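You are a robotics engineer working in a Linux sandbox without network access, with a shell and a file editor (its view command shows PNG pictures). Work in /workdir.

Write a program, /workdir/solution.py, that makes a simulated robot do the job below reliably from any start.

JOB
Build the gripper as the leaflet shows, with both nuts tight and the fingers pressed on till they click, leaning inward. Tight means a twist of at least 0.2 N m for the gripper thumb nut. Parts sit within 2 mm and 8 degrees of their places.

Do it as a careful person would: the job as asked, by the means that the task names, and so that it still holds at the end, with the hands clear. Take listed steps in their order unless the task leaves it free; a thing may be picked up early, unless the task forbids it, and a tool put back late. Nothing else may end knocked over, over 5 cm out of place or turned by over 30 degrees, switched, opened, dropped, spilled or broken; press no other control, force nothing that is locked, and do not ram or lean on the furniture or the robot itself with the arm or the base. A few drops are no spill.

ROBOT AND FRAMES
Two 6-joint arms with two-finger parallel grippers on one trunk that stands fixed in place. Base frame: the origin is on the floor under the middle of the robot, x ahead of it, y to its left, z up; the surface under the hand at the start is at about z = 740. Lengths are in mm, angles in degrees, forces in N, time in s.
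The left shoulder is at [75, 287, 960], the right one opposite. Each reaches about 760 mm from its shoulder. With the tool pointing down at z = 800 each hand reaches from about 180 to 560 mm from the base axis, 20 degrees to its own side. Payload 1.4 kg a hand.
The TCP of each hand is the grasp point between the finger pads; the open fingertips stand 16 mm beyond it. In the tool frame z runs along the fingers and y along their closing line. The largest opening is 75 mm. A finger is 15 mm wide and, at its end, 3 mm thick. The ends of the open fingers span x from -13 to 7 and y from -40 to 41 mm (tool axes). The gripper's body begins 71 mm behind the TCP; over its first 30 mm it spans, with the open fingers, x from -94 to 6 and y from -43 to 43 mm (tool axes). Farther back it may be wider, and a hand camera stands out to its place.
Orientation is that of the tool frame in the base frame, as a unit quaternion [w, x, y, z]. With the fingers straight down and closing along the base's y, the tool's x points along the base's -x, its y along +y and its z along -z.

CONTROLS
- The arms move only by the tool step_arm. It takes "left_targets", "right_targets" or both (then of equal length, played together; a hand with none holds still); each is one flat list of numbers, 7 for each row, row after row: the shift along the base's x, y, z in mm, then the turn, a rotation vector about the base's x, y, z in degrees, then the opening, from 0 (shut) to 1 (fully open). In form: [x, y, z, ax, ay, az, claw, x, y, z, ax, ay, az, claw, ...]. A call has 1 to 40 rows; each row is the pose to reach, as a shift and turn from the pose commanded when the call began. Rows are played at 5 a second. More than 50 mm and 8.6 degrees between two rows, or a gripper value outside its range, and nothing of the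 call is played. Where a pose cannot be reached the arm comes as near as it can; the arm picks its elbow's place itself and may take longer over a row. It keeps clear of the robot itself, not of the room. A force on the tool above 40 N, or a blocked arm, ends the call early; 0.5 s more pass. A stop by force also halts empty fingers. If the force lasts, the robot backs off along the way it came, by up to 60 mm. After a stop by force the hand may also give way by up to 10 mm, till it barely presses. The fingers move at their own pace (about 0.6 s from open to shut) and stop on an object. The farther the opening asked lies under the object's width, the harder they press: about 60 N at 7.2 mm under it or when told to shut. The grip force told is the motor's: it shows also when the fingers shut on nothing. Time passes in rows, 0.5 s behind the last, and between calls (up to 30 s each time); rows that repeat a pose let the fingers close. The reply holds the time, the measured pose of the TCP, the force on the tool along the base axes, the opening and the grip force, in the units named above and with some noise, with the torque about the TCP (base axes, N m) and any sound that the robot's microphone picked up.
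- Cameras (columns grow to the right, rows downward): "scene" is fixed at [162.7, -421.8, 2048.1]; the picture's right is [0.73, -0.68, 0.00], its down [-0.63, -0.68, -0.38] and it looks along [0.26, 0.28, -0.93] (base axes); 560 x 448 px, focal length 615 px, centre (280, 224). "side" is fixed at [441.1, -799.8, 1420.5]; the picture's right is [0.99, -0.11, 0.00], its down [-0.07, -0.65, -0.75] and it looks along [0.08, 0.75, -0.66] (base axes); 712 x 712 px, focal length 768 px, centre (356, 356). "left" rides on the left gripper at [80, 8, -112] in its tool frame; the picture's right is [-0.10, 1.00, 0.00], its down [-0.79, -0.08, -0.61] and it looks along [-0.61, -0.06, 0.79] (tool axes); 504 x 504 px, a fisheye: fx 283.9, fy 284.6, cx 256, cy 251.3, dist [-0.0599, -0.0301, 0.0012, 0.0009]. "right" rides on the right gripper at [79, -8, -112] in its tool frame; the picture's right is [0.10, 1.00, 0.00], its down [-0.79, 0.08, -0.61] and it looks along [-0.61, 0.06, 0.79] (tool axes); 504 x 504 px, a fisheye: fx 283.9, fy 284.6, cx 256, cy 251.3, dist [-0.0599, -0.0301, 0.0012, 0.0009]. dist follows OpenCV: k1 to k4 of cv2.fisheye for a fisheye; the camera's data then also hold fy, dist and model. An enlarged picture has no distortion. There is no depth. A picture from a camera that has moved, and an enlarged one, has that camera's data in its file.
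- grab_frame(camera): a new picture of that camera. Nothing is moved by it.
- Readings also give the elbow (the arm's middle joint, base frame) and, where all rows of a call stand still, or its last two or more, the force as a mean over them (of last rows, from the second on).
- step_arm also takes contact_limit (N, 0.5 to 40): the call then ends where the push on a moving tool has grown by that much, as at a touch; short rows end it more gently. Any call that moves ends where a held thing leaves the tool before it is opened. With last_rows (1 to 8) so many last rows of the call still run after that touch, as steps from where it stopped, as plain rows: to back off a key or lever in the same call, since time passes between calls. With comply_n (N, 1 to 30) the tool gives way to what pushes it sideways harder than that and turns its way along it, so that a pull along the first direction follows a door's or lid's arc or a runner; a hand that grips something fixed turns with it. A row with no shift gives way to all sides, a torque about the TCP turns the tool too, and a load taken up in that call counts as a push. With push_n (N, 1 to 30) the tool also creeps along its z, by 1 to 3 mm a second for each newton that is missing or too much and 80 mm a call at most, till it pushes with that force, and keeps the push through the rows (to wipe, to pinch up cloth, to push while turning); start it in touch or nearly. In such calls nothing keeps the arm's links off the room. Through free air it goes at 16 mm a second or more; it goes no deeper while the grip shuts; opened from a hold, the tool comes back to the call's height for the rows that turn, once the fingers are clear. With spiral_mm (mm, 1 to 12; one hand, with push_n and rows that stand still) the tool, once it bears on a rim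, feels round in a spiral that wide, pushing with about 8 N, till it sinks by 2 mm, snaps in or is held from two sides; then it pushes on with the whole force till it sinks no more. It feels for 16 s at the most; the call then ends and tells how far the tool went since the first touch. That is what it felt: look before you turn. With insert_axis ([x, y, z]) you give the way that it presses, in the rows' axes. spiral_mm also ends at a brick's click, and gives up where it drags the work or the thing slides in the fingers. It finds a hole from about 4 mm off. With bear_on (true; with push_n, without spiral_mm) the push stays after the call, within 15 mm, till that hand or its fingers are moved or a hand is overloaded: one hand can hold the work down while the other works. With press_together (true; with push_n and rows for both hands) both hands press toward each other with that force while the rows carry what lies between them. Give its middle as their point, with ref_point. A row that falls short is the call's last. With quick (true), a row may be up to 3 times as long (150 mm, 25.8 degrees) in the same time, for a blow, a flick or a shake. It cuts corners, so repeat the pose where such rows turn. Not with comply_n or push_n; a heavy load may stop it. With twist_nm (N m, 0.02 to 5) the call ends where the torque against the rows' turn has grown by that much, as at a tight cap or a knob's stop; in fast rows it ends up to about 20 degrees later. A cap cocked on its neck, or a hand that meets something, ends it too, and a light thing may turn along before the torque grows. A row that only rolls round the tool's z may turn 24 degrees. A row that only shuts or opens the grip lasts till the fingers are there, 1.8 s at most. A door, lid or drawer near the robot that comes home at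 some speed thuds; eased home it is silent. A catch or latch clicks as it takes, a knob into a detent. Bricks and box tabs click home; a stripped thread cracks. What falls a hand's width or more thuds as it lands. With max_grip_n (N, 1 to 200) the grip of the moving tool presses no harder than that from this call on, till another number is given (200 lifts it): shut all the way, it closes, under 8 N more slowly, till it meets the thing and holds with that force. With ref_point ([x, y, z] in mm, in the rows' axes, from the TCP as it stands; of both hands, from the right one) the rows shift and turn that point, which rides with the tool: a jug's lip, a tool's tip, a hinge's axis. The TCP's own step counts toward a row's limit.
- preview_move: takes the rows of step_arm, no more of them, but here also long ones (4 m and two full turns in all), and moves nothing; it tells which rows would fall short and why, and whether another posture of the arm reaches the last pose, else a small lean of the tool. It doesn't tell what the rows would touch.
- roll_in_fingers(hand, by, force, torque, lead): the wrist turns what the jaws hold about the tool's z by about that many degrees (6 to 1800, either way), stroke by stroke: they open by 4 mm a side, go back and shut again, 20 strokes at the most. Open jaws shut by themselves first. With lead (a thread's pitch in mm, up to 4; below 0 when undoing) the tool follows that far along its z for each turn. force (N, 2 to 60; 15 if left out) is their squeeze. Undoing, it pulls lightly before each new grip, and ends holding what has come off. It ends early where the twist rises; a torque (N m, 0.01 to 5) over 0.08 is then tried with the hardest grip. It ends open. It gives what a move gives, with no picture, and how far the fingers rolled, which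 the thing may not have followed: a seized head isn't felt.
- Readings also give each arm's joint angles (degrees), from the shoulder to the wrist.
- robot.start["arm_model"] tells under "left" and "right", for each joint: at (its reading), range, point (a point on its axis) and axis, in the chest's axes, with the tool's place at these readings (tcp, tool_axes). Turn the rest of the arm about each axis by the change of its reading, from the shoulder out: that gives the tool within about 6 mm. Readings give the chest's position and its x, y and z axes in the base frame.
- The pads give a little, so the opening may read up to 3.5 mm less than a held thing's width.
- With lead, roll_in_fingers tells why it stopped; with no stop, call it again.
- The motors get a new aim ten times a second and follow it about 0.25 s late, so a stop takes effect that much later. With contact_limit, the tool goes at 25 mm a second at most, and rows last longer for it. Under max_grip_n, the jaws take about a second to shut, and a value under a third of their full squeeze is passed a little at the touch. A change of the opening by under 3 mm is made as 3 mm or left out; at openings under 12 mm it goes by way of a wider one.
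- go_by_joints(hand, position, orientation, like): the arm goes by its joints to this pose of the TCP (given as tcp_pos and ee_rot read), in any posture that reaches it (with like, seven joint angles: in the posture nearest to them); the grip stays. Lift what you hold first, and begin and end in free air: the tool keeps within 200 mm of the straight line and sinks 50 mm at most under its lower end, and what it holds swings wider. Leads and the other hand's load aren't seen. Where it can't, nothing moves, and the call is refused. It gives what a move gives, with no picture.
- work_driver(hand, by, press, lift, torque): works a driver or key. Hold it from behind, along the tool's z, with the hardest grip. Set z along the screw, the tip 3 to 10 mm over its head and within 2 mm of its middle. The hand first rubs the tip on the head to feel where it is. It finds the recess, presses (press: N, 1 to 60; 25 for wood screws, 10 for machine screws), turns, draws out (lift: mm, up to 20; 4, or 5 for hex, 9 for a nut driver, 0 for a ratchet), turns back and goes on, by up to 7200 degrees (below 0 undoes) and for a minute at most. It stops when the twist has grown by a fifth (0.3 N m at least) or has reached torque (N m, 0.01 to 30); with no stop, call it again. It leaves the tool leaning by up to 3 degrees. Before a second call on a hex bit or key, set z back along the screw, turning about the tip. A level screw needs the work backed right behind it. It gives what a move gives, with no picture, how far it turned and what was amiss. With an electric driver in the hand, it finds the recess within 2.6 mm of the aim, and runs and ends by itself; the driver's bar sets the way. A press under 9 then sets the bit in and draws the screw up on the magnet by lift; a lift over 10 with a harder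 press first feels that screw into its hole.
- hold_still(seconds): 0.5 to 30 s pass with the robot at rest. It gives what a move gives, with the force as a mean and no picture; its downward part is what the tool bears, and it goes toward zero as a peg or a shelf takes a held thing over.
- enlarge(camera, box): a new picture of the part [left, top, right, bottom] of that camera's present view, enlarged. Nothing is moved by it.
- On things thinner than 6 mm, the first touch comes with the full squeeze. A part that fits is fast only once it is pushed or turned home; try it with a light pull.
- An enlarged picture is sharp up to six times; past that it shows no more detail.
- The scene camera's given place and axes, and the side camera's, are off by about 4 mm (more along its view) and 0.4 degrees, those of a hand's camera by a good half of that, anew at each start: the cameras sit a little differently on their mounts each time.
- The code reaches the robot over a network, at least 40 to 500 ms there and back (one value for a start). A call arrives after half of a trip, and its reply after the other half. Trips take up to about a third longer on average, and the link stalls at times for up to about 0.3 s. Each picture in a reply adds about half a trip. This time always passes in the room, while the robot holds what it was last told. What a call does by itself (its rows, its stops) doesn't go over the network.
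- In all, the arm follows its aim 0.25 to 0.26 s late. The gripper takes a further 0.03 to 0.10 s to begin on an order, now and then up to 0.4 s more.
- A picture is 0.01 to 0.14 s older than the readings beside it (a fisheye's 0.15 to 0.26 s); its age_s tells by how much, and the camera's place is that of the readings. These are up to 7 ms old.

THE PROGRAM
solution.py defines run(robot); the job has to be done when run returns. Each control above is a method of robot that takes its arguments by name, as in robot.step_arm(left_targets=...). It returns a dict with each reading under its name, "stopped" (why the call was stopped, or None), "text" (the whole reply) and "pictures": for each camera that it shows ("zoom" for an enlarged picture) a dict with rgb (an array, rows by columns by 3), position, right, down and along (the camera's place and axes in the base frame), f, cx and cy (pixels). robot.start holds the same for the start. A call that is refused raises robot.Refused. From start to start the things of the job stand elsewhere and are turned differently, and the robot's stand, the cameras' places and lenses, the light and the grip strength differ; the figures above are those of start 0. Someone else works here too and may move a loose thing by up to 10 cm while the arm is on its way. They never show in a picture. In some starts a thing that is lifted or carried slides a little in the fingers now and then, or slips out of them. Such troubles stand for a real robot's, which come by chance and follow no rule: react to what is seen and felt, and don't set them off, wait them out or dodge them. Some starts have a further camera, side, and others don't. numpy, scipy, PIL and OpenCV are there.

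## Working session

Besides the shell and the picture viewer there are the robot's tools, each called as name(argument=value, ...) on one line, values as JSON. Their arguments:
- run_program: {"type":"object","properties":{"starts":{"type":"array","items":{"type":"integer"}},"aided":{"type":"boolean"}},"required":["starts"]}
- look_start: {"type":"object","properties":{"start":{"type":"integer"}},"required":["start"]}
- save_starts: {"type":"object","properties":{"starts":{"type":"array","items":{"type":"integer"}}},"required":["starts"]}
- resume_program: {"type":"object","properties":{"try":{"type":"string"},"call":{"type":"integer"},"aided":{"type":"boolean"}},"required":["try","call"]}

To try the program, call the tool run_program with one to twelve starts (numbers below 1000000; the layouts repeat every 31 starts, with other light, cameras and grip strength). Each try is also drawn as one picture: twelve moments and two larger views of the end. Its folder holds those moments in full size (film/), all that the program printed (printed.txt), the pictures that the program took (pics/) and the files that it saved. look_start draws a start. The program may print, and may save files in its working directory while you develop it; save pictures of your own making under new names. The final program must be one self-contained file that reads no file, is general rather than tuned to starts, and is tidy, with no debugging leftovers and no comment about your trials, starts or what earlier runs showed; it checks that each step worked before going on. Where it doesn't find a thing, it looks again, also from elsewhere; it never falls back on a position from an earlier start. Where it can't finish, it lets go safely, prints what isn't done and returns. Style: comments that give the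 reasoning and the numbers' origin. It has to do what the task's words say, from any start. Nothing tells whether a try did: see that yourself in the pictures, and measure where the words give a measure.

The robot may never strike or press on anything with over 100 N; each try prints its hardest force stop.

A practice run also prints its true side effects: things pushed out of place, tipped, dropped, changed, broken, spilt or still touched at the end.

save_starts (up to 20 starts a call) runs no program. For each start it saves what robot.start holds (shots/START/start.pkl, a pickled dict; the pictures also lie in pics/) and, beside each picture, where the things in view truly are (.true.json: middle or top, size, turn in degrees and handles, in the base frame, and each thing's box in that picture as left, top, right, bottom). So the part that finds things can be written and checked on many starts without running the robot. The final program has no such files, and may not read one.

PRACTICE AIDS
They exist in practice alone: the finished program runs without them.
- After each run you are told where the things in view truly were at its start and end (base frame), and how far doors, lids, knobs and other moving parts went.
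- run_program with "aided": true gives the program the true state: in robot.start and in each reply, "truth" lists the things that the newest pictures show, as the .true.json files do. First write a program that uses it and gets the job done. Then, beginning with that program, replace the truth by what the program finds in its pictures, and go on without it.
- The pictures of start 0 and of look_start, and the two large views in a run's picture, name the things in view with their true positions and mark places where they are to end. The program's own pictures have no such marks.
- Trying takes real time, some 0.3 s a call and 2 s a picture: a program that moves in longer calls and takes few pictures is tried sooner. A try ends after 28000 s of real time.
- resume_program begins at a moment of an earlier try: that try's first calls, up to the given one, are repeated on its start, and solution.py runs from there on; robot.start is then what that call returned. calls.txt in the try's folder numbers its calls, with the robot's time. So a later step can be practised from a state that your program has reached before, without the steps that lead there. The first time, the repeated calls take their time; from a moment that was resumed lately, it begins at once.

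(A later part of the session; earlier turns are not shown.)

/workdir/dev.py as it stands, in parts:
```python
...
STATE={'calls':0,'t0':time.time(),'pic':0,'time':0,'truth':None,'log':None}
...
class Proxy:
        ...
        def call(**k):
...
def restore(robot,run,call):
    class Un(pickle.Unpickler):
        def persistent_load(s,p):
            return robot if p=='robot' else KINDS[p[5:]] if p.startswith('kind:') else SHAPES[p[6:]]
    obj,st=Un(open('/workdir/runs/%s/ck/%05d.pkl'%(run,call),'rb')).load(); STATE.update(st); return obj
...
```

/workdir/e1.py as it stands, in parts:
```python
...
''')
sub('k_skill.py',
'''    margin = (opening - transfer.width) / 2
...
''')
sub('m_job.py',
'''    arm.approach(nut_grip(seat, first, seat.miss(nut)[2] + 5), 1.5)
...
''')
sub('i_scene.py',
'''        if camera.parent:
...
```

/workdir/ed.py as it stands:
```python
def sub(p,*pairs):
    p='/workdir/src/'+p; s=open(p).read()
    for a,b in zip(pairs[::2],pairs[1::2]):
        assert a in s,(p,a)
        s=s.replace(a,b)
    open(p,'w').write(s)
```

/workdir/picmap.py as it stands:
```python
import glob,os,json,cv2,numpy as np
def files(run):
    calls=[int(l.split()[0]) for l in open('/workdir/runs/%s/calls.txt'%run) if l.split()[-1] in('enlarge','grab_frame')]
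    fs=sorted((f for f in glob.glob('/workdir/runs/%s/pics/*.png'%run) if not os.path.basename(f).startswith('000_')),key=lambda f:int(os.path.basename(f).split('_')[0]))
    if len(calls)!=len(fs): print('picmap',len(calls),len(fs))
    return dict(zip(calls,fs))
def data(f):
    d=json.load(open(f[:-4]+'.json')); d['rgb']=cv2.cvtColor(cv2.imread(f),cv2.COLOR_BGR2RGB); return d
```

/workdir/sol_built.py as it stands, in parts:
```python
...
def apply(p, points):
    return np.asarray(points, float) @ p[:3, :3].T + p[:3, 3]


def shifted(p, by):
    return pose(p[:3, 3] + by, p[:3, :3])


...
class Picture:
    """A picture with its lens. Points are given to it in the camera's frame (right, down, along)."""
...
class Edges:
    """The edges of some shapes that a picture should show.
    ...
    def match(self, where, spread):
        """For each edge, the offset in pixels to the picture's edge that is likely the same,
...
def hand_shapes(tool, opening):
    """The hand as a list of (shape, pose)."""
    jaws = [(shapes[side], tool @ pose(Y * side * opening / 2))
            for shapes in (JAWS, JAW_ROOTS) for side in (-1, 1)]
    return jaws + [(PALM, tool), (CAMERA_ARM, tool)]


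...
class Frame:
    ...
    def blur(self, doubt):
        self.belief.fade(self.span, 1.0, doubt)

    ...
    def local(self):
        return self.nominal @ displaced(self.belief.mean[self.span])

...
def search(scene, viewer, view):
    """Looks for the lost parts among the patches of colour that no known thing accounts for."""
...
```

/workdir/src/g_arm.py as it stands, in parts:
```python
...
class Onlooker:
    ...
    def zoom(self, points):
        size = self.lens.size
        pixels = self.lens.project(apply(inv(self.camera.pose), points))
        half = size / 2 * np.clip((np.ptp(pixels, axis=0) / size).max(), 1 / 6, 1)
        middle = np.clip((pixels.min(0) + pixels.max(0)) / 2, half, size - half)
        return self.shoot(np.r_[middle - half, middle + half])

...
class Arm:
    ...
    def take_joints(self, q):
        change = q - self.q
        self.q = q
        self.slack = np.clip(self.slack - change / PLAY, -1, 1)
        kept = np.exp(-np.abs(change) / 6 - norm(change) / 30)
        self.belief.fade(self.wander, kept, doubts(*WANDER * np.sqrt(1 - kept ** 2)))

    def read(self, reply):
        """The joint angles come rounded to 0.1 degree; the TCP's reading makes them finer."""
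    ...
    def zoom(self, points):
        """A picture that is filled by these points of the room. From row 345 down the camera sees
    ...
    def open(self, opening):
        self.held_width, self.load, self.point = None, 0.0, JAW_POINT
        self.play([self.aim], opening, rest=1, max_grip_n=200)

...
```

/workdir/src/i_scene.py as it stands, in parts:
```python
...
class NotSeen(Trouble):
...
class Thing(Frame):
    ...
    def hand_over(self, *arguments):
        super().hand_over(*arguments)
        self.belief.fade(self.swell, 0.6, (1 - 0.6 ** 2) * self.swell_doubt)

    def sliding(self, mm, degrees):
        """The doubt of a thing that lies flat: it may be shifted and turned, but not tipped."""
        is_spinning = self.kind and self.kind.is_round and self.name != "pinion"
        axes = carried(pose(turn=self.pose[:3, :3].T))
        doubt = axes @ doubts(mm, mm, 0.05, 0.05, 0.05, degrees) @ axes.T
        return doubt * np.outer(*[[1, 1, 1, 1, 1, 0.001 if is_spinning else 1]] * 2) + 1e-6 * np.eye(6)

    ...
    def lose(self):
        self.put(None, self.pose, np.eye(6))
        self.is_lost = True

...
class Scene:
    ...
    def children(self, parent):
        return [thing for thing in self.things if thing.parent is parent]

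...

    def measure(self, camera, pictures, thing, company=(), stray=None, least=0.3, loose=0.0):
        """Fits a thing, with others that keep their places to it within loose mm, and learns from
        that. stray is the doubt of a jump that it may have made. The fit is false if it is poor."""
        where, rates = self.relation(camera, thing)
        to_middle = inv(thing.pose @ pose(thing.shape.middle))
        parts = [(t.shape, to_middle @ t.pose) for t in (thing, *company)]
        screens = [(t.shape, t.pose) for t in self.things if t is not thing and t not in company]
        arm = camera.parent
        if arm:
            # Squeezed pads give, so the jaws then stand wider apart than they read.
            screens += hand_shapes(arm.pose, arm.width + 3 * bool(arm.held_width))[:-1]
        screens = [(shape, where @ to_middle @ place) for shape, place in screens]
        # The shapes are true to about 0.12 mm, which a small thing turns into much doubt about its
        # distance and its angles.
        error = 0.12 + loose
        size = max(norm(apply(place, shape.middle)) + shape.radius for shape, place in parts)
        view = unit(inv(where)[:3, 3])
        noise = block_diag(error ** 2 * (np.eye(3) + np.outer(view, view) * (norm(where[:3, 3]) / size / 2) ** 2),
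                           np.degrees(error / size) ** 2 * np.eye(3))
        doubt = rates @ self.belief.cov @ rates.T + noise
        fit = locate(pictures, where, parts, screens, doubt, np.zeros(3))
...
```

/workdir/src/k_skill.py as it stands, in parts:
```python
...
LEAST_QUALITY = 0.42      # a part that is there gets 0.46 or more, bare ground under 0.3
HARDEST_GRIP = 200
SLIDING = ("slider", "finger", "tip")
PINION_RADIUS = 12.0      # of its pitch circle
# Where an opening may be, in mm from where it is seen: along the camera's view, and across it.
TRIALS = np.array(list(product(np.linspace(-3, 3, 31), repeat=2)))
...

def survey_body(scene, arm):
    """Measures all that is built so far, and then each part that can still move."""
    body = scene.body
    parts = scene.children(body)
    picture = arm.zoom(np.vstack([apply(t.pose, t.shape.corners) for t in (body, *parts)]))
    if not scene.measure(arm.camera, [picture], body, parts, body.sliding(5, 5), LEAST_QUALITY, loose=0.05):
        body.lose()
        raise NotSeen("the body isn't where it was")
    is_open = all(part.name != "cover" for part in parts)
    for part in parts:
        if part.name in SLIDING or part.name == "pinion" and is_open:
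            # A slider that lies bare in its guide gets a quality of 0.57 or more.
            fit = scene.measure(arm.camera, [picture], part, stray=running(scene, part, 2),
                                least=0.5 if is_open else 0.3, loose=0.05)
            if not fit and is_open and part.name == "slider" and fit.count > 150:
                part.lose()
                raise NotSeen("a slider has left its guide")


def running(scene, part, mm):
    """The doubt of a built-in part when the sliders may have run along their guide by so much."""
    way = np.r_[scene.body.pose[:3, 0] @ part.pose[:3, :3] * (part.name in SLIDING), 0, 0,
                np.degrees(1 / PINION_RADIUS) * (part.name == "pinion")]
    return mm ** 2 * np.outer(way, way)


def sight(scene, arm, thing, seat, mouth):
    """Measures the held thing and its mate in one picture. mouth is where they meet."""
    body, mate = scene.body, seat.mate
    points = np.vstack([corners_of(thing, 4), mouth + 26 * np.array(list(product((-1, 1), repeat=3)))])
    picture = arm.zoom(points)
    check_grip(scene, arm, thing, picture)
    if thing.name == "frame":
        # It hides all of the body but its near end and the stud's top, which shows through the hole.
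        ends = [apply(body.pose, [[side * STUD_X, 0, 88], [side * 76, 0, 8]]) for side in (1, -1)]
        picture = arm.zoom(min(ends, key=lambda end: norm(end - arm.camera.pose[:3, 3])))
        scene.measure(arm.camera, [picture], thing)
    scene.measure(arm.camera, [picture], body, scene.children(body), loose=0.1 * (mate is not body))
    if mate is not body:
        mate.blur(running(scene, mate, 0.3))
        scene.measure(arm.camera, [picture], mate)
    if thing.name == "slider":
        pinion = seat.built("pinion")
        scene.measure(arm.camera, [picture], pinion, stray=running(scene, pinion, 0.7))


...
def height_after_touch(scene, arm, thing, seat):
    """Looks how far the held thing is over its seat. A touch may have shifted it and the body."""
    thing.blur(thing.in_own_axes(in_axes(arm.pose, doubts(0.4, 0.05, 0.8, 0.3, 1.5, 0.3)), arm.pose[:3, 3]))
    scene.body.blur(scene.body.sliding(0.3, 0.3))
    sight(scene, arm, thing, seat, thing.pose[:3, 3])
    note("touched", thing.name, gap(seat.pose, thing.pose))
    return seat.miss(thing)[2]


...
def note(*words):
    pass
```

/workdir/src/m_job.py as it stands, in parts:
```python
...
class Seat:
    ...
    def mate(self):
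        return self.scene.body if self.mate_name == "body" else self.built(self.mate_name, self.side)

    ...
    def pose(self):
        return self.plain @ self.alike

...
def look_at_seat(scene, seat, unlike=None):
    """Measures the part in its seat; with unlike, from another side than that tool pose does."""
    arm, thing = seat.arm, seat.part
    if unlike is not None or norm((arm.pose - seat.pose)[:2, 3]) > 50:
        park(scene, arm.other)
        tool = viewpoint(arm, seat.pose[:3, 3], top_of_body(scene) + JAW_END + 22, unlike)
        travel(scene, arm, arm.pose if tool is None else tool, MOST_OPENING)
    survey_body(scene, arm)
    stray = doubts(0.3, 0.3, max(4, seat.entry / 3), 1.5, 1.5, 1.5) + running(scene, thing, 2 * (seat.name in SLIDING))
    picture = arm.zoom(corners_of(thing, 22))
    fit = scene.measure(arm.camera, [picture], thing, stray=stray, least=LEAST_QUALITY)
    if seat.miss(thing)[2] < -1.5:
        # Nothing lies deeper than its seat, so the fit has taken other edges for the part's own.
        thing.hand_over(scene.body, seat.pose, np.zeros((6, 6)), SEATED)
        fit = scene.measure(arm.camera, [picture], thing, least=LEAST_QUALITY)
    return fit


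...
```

```bash
cd /workdir && python - <<'EOF'
from ed import sub
sub('i_scene.py','''        screens = [(t.shape, t.pose) for t in self.things if t is not thing and t not in company]
        arm = camera.parent
        if arm:
            # Squeezed pads give, so the jaws then stand wider apart than they read.
            screens += hand_shapes(arm.pose, arm.width + 3 * bool(arm.held_width))[:-1]
        screens = [(shape, where @ to_middle @ place) for shape, place in screens]
''','''        screens = [(shape, where @ to_middle @ place) for shape, place in self.screens(camera, thing, *company)]
''','''    def measure(self, camera''','''    def screens(self, camera, *but):
        """All that may hide some things from a camera. Squeezed pads give, so the jaws then stand
        wider apart than they read."""
        arm = camera.parent
        return ([(thing.shape, thing.pose) for thing in self.things if thing not in but]
                + (hand_shapes(arm.pose, arm.width + 3 * bool(arm.held_width))[:-1] if arm else []))

    def measure(self, camera''')
sub('k_skill.py','''def survey_body(scene, arm):
    """Measures all that is built so far, and then each part that can still move."""
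    body = scene.body
    parts = scene.children(body)
    picture = arm.zoom(np.vstack([apply(t.pose, t.shape.corners) for t in (body, *parts)]))
    if not scene.measure(arm.camera, [picture], body, parts, body.sliding(5, 5), LEAST_QUALITY, loose=0.05):
        body.lose()
        raise NotSeen("the body isn't where it was")
    is_open = all(part.name != "cover" for part in parts)
    for part in parts:
        if part.name in SLIDING or part.name == "pinion" and is_open:
            # A slider that lies bare in its guide gets a quality of 0.57 or more.
            fit = scene.measure(arm.camera, [picture], part, stray=running(scene, part, 2),
                                least=0.5 if is_open else 0.3, loose=0.05)
''','''def movers(scene):
    return [part for part in scene.children(scene.body) if part.name in SLIDING]


def run_out(part, mm):
    """A mover's place in the body once the sliders have run outward by so much."""
    return shifted(part.local, X * mm * np.sign(part.local[0, 3]))


def note_run(scene, mm):
    for part in movers(scene):
        part.nominal = shifted(part.nominal, (run_out(part, mm) - part.local)[:3, 3])


def follow_sliders(scene, arm, picture):
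    """The pinion links the sliders: a push on one runs both, with all that stands on them. So all
    of these are sought together, along the whole of their way."""
    parts, to_camera = movers(scene), inv(arm.camera.pose)
    where = to_camera @ scene.body.pose
    screens = [(shape, to_camera @ place) for shape, place in scene.screens(arm.camera, *parts)]
    spread = 0.6 * picture.focal[0] / (to_camera @ parts[-1].pose)[2, 3]

    def score(mm):
        edges = Edges(picture, where, [(part.shape, run_out(part, mm)) for part in parts], screens, most=150)
        return edges.match(where, spread)[2].sum() / (len(edges) + 15) if len(edges) else 0.0

    runs = np.arange(*SLIDERS_WAY, 0.8) - np.mean([abs(part.local[0, 3]) for part in parts if part.name == "slider"])
    scores = np.array([score(mm) - 0.004 * abs(mm) for mm in runs])
    note("RUN", len(parts), runs[scores.argmax()], scores.max(), "stay", score(0), "all", runs[0], scores)
    if scores.max() > score(0) + 0.04:
        note_run(scene, runs[scores.argmax()])
        for part in parts:
            part.blur(running(scene, part, 0.5))


def survey_body(scene, arm):
    """Measures what is built so far and stands fast, and then each part that can still move."""
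    body = scene.body
    parts = scene.children(body)
    picture = arm.zoom(np.vstack([apply(t.pose, t.shape.corners) for t in (body, *parts)]))
    fast = [part for part in parts if part.name not in SLIDING]
    if not scene.measure(arm.camera, [picture], body, fast, body.sliding(5, 5), LEAST_QUALITY, loose=0.05):
        body.lose()
        raise NotSeen("the body isn't where it was")
    is_open = all(part.name != "cover" for part in parts)
    if not is_open and movers(scene):
        follow_sliders(scene, arm, picture)
    for part in parts:
        if part.name in SLIDING or part.name == "pinion" and is_open:
            # A slider that lies bare in its guide gets a quality of 0.57 or more.
            fit = scene.measure(arm.camera, [picture], part, stray=running(scene, part, 2 if is_open else 0.7),
                                least=0.5 if is_open else 0.3, loose=0.05)
''','''PINION_RADIUS = 12.0 ''','''SLIDERS_WAY = (17.5, 36.0)      # from and to where their posts can run, from the body's middle
PINION_RADIUS = 12.0 ''')
EOF
cat > rs.py <<'EOF'
"""offline: replay survey_body on stored pictures.  rs.py RUN ck call..."""
import sys
from dev import *
import picmap, dev
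def joints(run):
    J={}
    for l in open('/workdir/runs/%s/joints.txt'%run):
        v=l.split(); J[int(v[0])]=(int(v[1]),np.array(list(map(float,v[3:9]))))
    return J
def widths(run):
    import re
    W={}
    for l in open('/workdir/runs/%s/log.txt'%run):
        m=re.search(r'^(\d+) .* ([lr]) at .* w (\S+) F',l)
        if m: W[int(m[1])]=float(m[3])
    return W
def at_call(sc,run,call,J,F,W):
    c=max(k for k in J if k<call); side,q=J[c]; arm=sc.arms[side<0]; arm.take_joints(q); arm.width=W[c]
    pic=Picture(picmap.data(F[call])); arm.zoom=lambda pts: pic
    return arm
if __name__=='__main__':
    run=sys.argv[1]; J=joints(run); F=picmap.files(run); W=widths(run)
    sc=restore(None,run,int(sys.argv[2]))
    os.makedirs('/workdir/tmp',exist_ok=True); os.chdir('/workdir/tmp'); STATE['log']=sys.stdout
    for a in sys.argv[3:]:
        if a.startswith('put'):
            seat=[s for s in sc.seats.values() if s.part is None][0]; th=sc.children(seat.arm)[0]; seat.part=th; seat.arm.held_width=None
            th.hand_over(sc.body,seat.pose,np.zeros((6,6)),SEATED); continue
        STATE['calls']=int(a); arm=at_call(sc,run,int(a),J,F,W); t=time.time()
        try: survey_body(sc,arm)
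        except Trouble as e: print('TROUBLE',e); break
        print(time.time()-t,[(p.name,round(p.local[0,3],1)) for p in movers(sc)])
EOF
python rs.py 037_start1022 2173 2175 2208 put 2224 2227 | cut -c1-260
```

```text
2175 t2506 r0   m515 body +8  q 0.60 n 210 d [-0.19 -1.45 -0.67 -0.17 0.15 -0.12] sd [0.17 0.18 0.22] sw -0.1% cpu 0.1
2175 t2506 r0 RUN 5 0.06 0.43 stay 0.44 all -15.14 [0.11 0.11 0.15 0.17 0.17 0.22 0.20 0.18 0.24 0.26 0.26 0.33 0.30 0.34 0.33 0.34 0.35 0.35 0.43 0.43 0.35 0.30 0.31 0.30]
2175 t2506 r0   m516 slider +0  q 0.35 n 44 d [-0.34 -0.26 -0.08 0.00 -0.01 -0.01] sd [0.16 0.18 0.25] sw -0.5% cpu 0.1
2175 t2506 r1   m517 slider +0  q 0.69 n 13 d [-1.08 -2.66 -0.12 -0.01 0.01 -0.00] sd [0.20 0.26 0.30] sw -0.6% cpu 0.1
2175 t2506 r1   m518 finger +0  q 0.35 n 243 d [0.02 -0.06 0.05 0.12 0.00 -0.08] sd [0.22 0.24 0.36] sw 0.2% cpu 0.1
2175 t2506 r1   m519 finger +0  q 0.70 n 154 d [0.01 0.09 -0.06 0.03 0.00 0.06] sd [0.14 0.16 0.23] sw 0.9% cpu 0.1
2175 t2506 r1   m520 tip +0  q 0.88 n 51 d [0.10 0.23 -0.01 0.00 0.19 0.31] sd [0.23 0.19 0.39] sw 0.5% cpu 0.1
0.7274858951568604 [('slider', np.float64(33.7)), ('slider', np.float64(-29.0)), ('finger', np.float64(-31.6)), ('finger', np.float64(26.1)), ('tip', np.float64(18.7))]
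2208 t2506 r1   m521 body +8  q 0.86 n 56 d [-1.75 1.07 -0.02 0.11 0.13 0.06] sd [0.17 0.19 0.18] sw -0.1% cpu 0.1
2208 t2506 r1 RUN 5 2.17 0.38 stay 0.41 all -13.83 [0.19 0.19 0.14 0.19 0.18 0.18 0.18 0.21 0.18 0.20 0.23 0.26 0.22 0.25 0.30 0.30 0.29 0.37 0.38 0.29 0.38 0.34 0.28 0.36]
2208 t2506 r1   m522 slider +0  q 0.00 n 0 NONE d [0.00 0.00 0.00 0.00 0.00 0.00] sd [0.18 0.26 0.21] sw -0.5% cpu 0.0
2208 t2506 r1   m523 slider +0  q 0.00 n 0 NONE d [0.00 0.00 0.00 0.00 0.00 0.00] sd [0.20 0.33 0.25] sw -0.6% cpu 0.0
2208 t2506 r1   m524 finger +0  q 0.00 n 0 NONE d [0.00 0.00 0.00 0.00 0.00 0.00] sd [0.20 0.31 0.30] sw 0.2% cpu 0.0
2208 t2506 r1   m525 finger +0  q 0.59 n 9 NONE d [0.00 0.00 0.00 0.00 0.00 0.00] sd [0.17 0.23 0.21] sw 0.9% cpu 0.1
2208 t2506 r1   m526 tip +0  q 0.46 n 134 d [-0.25 -0.10 0.21 0.14 -0.28 -0.21] sd [0.14 0.22 0.25] sw 0.1% cpu 0.1
0.562476396560669 [('slider', np.float64(33.7)), ('slider', np.float64(-28.9)), ('finger', np.float64(-31.6)), ('finger', np.float64(26.1)), ('tip', np.float64(18.7))]
2224 t2506 r1   m527 body +8  q 0.79 n 68 d [-1.20 -0.51 -0.22 -0.06 0.25 -0.05] sd [0.15 0.17 0.19] sw -0.1% cpu 0.1
2224 t2506 r2 RUN 6 2.18 0.41 stay 0.32 all -13.82 [0.15 0.14 0.11 0.15 0.12 0.13 0.14 0.14 0.17 0.18 0.19 0.23 0.23 0.23 0.32 0.30 0.32 0.33 0.37 0.40 0.41 0.40 0.35 0.40]
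2224 t2506 r2   m528 slider +0  q 0.26 n 38 NONE d [0.00 0.00 0.00 0.00 0.00 0.00] sd [0.25 0.52 0.23] sw -0.4% cpu 0.1
2224 t2506 r2   m529 slider +0  q 0.00 n 0 NONE d [0.00 0.00 0.00 0.00 0.00 0.00] sd [0.27 0.56 0.28] sw -0.6% cpu 0.0
2224 t2506 r2   m530 finger +0  q 0.40 n 65 d [-0.28 -0.82 -0.33 -0.30 0.10 0.06] sd [0.16 0.31 0.30] sw 0.4% cpu 0.1
2224 t2506 r2   m531 finger +0  q 0.59 n 136 d [-1.12 -2.20 0.51 -0.06 -0.00 -0.04] sd [0.12 0.20 0.21] sw 0.8% cpu 0.1
2224 t2506 r2   m532 tip +0  q 0.70 n 122 d [0.15 -0.57 -0.17 -0.27 0.18 -0.07] sd [0.25 0.60 0.59] sw 0.3% cpu 0.1
2224 t2506 r2   m533 tip +0  q 0.66 n 134 d [-1.19 -2.47 0.06 -0.15 0.08 -0.01] sd [0.13 0.25 0.29] sw 0.1% cpu 0.1
0.747718334197998 [('slider', np.float64(35.9)), ('slider', np.float64(-31.1)), ('finger', np.float64(-32.8)), ('finger', np.float64(30.5)), ('tip', np.float64(-25.1)), ('tip', np.float64(23.7))]
2227 t2506 r2   m534 body +8  q 0.70 n 280 d [0.98 -1.32 -0.20 -0.18 -0.16 0.02] sd [0.17 0.19 0.24] sw -0.1% cpu 0.1
2227 t2506 r2 RUN 6 0.80 0.48 stay 0.29 all -16.00 [0.09 0.07 0.05 0.06 0.08 0.08 0.12 0.13 0.15 0.12 0.12 0.12 0.13 0.10 0.10 0.12 0.14 0.17 0.20 0.22 0.29 0.48 0.43 0.36]
2227 t2506 r2   m535 slider +0  q 0.00 n 0 NONE d [0.00 0.00 0.00 0.00 0.00 0.00] sd [0.33 0.71 0.30] sw -0.5% cpu 0.0
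2227 t2506 r2   m536 slider +0  q 0.00 n 0 NONE d [0.00 0.00 0.00 0.00 0.00 0.00] sd [0.34 0.72 0.37] sw -0.6% cpu 0.0
2227 t2506 r3   m537 finger +0  q 0.79 n 145 d [0.08 0.19 0.01 -0.05 -0.03 0.10] sd [0.19 0.18 0.42] sw 0.4% cpu 0.1
2227 t2506 r3   m538 finger +0  q 0.60 n 115 d [-0.59 -1.16 -0.00 -0.03 -0.04 0.00] sd [0.14 0.22 0.29] sw 0.9% cpu 0.1
2227 t2506 r3   m539 tip +0  q 0.89 n 49 d [0.09 0.09 0.13 0.22 -0.04 0.20] sd [0.35 0.27 0.82] sw -0.3% cpu 0.0
2227 t2506 r3   m540 tip +0  q 0.90 n 49 d [-0.16 -0.48 0.07 0.03 -0.07 -0.07] sd [0.17 0.28 0.44] sw 0.3% cpu 0.0
0.6220073699951172 [('slider', np.float64(36.7)), ('slider', np.float64(-31.9)), ('finger', np.float64(-33.9)), ('finger', np.float64(32.5)), ('tip', np.float64(-26.0)), ('tip', np.float64(25.0))]
```

```bash
cd /workdir && python - <<'EOF'
import re
s=open('src/k_skill.py').read()
a=s.index('def movers(scene):'); b=s.index('def sight(scene')
s=s[:a]+'''def running(scene, part):
    """How a built-in part moves, in its own axes, when the sliders run outward by a mm."""
    if part.name == "pinion":
        return np.r_[0, 0, 0, 0, 0, np.degrees(1 / PINION_RADIUS)]
    return np.r_[part.local[0, :3] * np.sign(part.local[0, 3]) * (part.name in SLIDING), 0, 0, 0]


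def may_run(scene, part, mm):
    return mm ** 2 * np.outer(*[running(scene, part)] * 2)


def movers(scene):
    return [part for part in scene.children(scene.body) if part.name in SLIDING]


def blur_movers(scene, mm):
    """The pinion links the sliders, but for some backlash: a push on one runs both, with all that
    stands on them."""
    way = np.zeros(len(scene.belief.mean))
    for part in movers(scene):
        way[part.span] = running(scene, part)
        part.blur(may_run(scene, part, mm / 2))
    scene.belief.cov += mm ** 2 * np.outer(way, way)


def seek_movers(scene, arm, picture):
    """Looks for all of them together, along the whole of their way."""
    parts, to_camera = movers(scene), inv(arm.camera.pose)
    where = to_camera @ scene.body.pose
    screens = [(shape, to_camera @ place) for shape, place in scene.screens(arm.camera, *parts)]
    spread = 0.6 * picture.focal[0] / (to_camera @ parts[-1].pose)[2, 3]
    sides = np.sign([part.local[0, 3] for part in parts])
    posts = np.array([abs(part.local[0, 3]) + SLIDING[part.name] for part in parts])

    def score(runs):
        placed = [(part.shape, shifted(part.local, X * mm)) for part, mm in zip(parts, sides * runs)]
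        edges = Edges(picture, where, placed, screens, most=150)
        found = edges.match(where, spread)[2].sum() if len(edges) else 0.0
        return found / (len(edges) + 15) - 0.004 * np.abs(runs).mean()

    runs = max((post - posts for post in np.arange(*POSTS_WAY, 0.8)), key=score)
    note("RUN", posts, "best", (posts + runs)[0], score(runs), "stay", score(0 * runs), np.array([score(post - posts) for post in np.arange(*POSTS_WAY, 0.8)]))
    if score(runs) > score(0 * runs) + 0.04:
        for part, mm in zip(parts, sides * runs):
            part.nominal = shifted(part.nominal, X * mm)


def see_body(scene, arm):
    """Measures what is built so far and stands fast, and then each part that can still move.
    Tells if the body is seen."""
    body = scene.body
    parts = scene.children(body)
    picture = arm.zoom(np.vstack([apply(t.pose, t.shape.corners) for t in (body, *parts)]))
    fast = [part for part in parts if part.name not in SLIDING]
    if not scene.measure(arm.camera, [picture], body, fast, body.sliding(5, 5), LEAST_QUALITY, loose=0.05):
        return False
    if any(part.name == "cover" for part in parts):
        seek_movers(scene, arm, picture)
        blur_movers(scene, 0.6)
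        for part in reversed(movers(scene)):
            scene.measure(arm.camera, [picture], part, least=0.4, loose=0.05)
        return True
    for part in parts:
        if part.name in ("slider", "pinion"):
            # A slider that lies bare in its guide gets a quality of 0.57 or more.
            fit = scene.measure(arm.camera, [picture], part, stray=may_run(scene, part, 2), least=0.5, loose=0.05)
            if not fit and part.name == "slider" and fit.count > 150:
                part.lose()
                raise NotSeen("a slider has left its guide")
    return True


def survey_body(scene, arm):
    if not see_body(scene, arm):
        scene.body.lose()
        raise NotSeen("the body isn't where it was")


'''+s[b:]
open('src/k_skill.py','w').write(s)
from ed import sub
sub('k_skill.py','''SLIDING = ("slider", "finger", "tip")
SLIDERS_WAY = (17.5, 36.0)      # from and to where their posts can run, from the body's middle
''','''SLIDING = {"slider": 0, "finger": 0, "tip": 8}      # the parts that run, and how far inside their post
POSTS_WAY = (17.5, 36.0)      # where the sliders' posts can stand, from the body's middle
''','''    if mate is not body:
        mate.blur(running(scene, mate, 0.3))
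        scene.measure''','''    if mate.name in SLIDING:
        blur_movers(scene, 0.3)
    if mate is not body:
        scene.measure''','''stray=running(scene, pinion, 0.7))''','''stray=may_run(scene, pinion, 0.7))''',
'''    sight(scene, arm, thing, seat, thing.pose[:3, 3])
''','''    if seat.mate.name in SLIDING:
        see_body(scene, arm)
    sight(scene, arm, thing, seat, thing.pose[:3, 3])
''')
sub('m_job.py','''running(scene, thing, 2 * (seat.name in SLIDING))''','''may_run(scene, thing, 2 * (seat.name == "slider"))''')
EOF
sed -i 's/running(scene, part)/running(part)/g; s/def running(scene, part)/def running(part)/; s/may_run(scene, /may_run(/g' src/k_skill.py src/m_job.py; grep -n "running\|may_run" src/*.py; python rs.py 037_start1022 2173 2175 put 2224 2227 | cut -c1-280
```

```text
src/g_arm.py:292:        Force readings drown in the joints' friction, so a touch is told by the aim running ahead:
src/k_skill.py:184:def running(part):
src/k_skill.py:191:def may_run(part, mm):
src/k_skill.py:192:    return mm ** 2 * np.outer(*[running(part)] * 2)
src/k_skill.py:204:        way[part.span] = running(part)
src/k_skill.py:205:        part.blur(may_run(part, mm / 2))
src/k_skill.py:249:            fit = scene.measure(arm.camera, [picture], part, stray=may_run(part, 2), least=0.5, loose=0.05)
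src/k_skill.py:280:        scene.measure(arm.camera, [picture], pinion, stray=may_run(pinion, 0.7))
src/m_job.py:184:    stray = doubts(0.3, 0.3, max(4, seat.entry / 3), 1.5, 1.5, 1.5) + may_run(thing, 2 * (seat.name == "slider"))
src/m_job.py:202:        may_run = seat.name == "slider" and seat.built("slider", -seat.side) is None
src/m_job.py:203:        if is_seen and miss[2] < most and norm(miss[:2]) < (4 if may_run else 2.3):
src/m_job.py:389:            tip.blur(running(scene, tip, 1))
2175 t2506 r0   m515 body +8  q 0.60 n 210 d [-0.19 -1.45 -0.67 -0.17 0.15 -0.12] sd [0.17 0.18 0.22] sw -0.1% cpu 0.2
2175 t2506 r1 RUN [33.50 31.78 31.64 26.17 26.91] best 26.30 0.53 stay 0.44 [0.18 0.19 0.19 0.19 0.22 0.24 0.27 0.29 0.32 0.40 0.52 0.53 0.41 0.32 0.31 0.31 0.29 0.28 0.31 0.30 0.28 0.26 0.27 0.26]
2175 t2506 r1   m516 tip +0  q 0.90 n 49 d [-0.05 -0.07 -0.08 0.13 0.02 0.10] sd [0.25 0.23 0.39] sw 0.5% cpu 0.1
2175 t2506 r1   m517 finger +0  q 0.70 n 169 d [-0.06 0.12 -0.11 0.03 0.01 0.06] sd [0.16 0.18 0.24] sw 0.9% cpu 0.1
2175 t2506 r1   m518 finger +0  q 0.64 n 212 d [-0.33 -0.60 -0.05 0.05 -0.03 0.07] sd [0.22 0.26 0.34] sw 0.1% cpu 0.1
2175 t2506 r1   m519 slider +0  q 0.00 n 0 NONE d [0.00 0.00 0.00 0.00 0.00 0.00] sd [0.23 0.42 0.29] sw -0.6% cpu 0.0
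2175 t2506 r1   m520 slider +0  q 0.00 n 0 NONE d [0.00 0.00 0.00 0.00 0.00 0.00] sd [0.24 0.50 0.24] sw -0.4% cpu 0.0
0.9139795303344727 [('slider', np.float64(26.0)), ('slider', np.float64(-26.0)), ('finger', np.float64(-25.8)), ('finger', np.float64(26.1)), ('tip', np.float64(18.2))]
2224 t2506 r1   m521 body +8  q 0.75 n 70 d [-1.95 1.23 1.16 0.22 0.23 -0.00] sd [0.16 0.17 0.19] sw -0.1% cpu 0.1
2224 t2506 r2 RUN [26.02 25.98 25.75 26.09 25.64 26.22] best 33.50 0.47 stay 0.28 [0.13 0.15 0.15 0.16 0.19 0.20 0.20 0.20 0.25 0.26 0.29 0.29 0.31 0.35 0.33 0.34 0.33 0.31 0.33 0.42 0.47 0.38 0.36 0.31]
2224 t2506 r2   m522 tip +0  q 0.76 n 134 d [-0.42 -0.00 0.15 -0.15 0.01 -0.03] sd [0.15 0.25 0.32] sw 0.6% cpu 0.1
2224 t2506 r2   m523 tip +0  q 0.70 n 122 d [0.32 -0.15 -0.05 -0.29 0.19 -0.12] sd [0.26 0.60 0.60] sw -0.3% cpu 0.0
2224 t2506 r2   m524 finger +0  q 0.77 n 131 d [-0.08 0.23 0.14 0.01 -0.05 -0.06] sd [0.12 0.18 0.20] sw 1.0% cpu 0.0
2224 t2506 r2   m525 finger +0  q 0.49 n 111 d [0.18 0.17 0.01 -0.07 0.05 0.00] sd [0.15 0.29 0.29] sw 0.2% cpu 0.0
2224 t2506 r2   m526 slider +0  q 0.00 n 0 NONE d [0.00 0.00 0.00 0.00 0.00 0.00] sd [0.23 0.53 0.26] sw -0.6% cpu 0.0
2224 t2506 r2   m527 slider +0  q 0.00 n 0 NONE d [0.00 0.00 0.00 0.00 0.00 0.00] sd [0.26 0.59 0.21] sw -0.4% cpu 0.0
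0.9136507511138916 [('slider', np.float64(33.5)), ('slider', np.float64(-33.5)), ('finger', np.float64(-33.6)), ('finger', np.float64(33.3)), ('tip', np.float64(-25.4)), ('tip', np.float64(25.7))]
2227 t2506 r2   m528 body +8  q 0.70 n 279 d [0.77 -1.33 -0.28 -0.18 -0.14 0.02] sd [0.17 0.19 0.24] sw -0.1% cpu 0.1
2227 t2506 r2 RUN [33.52 33.52 33.58 33.31 33.37 33.68] best 33.50 0.48 stay 0.48 [0.04 0.08 0.09 0.07 0.11 0.10 0.14 0.13 0.16 0.13 0.09 0.09 0.11 0.14 0.14 0.13 0.20 0.21 0.28 0.41 0.48 0.39 0.29 0.27]
2227 t2506 r3   m529 tip +0  q 0.90 n 49 d [0.21 0.41 -0.04 0.04 -0.08 -0.05] sd [0.18 0.30 0.47] sw 0.7% cpu 0.1
2227 t2506 r3   m530 tip +0  q 0.89 n 53 d [0.36 0.68 0.04 0.17 -0.04 0.19] sd [0.34 0.25 0.78] sw -0.6% cpu 0.0
2227 t2506 r3   m531 finger +0  q 0.59 n 121 d [-0.11 0.03 -0.15 0.07 -0.08 -0.03] sd [0.14 0.21 0.29] sw 1.0% cpu 0.0
2227 t2506 r3   m532 finger +0  q 0.79 n 145 d [0.09 0.10 -0.00 -0.06 -0.02 0.08] sd [0.18 0.18 0.41] sw 0.2% cpu 0.0
2227 t2506 r3   m533 slider +0  q 0.00 n 0 NONE d [0.00 0.00 0.00 0.00 0.00 0.00] sd [0.28 0.60 0.36] sw -0.6% cpu 0.0
2227 t2506 r3   m534 slider +0  q 0.62 n 16 d [0.07 0.02 0.05 -0.01 -0.02 0.03] sd [0.14 0.22 0.28] sw -0.4% cpu 0.0
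0.9372556209564209 [('slider', np.float64(33.6)), ('slider', np.float64(-33.6)), ('finger', np.float64(-33.8)), ('finger', np.float64(33.3)), ('tip', np.float64(-25.8)), ('tip', np.float64(25.4))]
```

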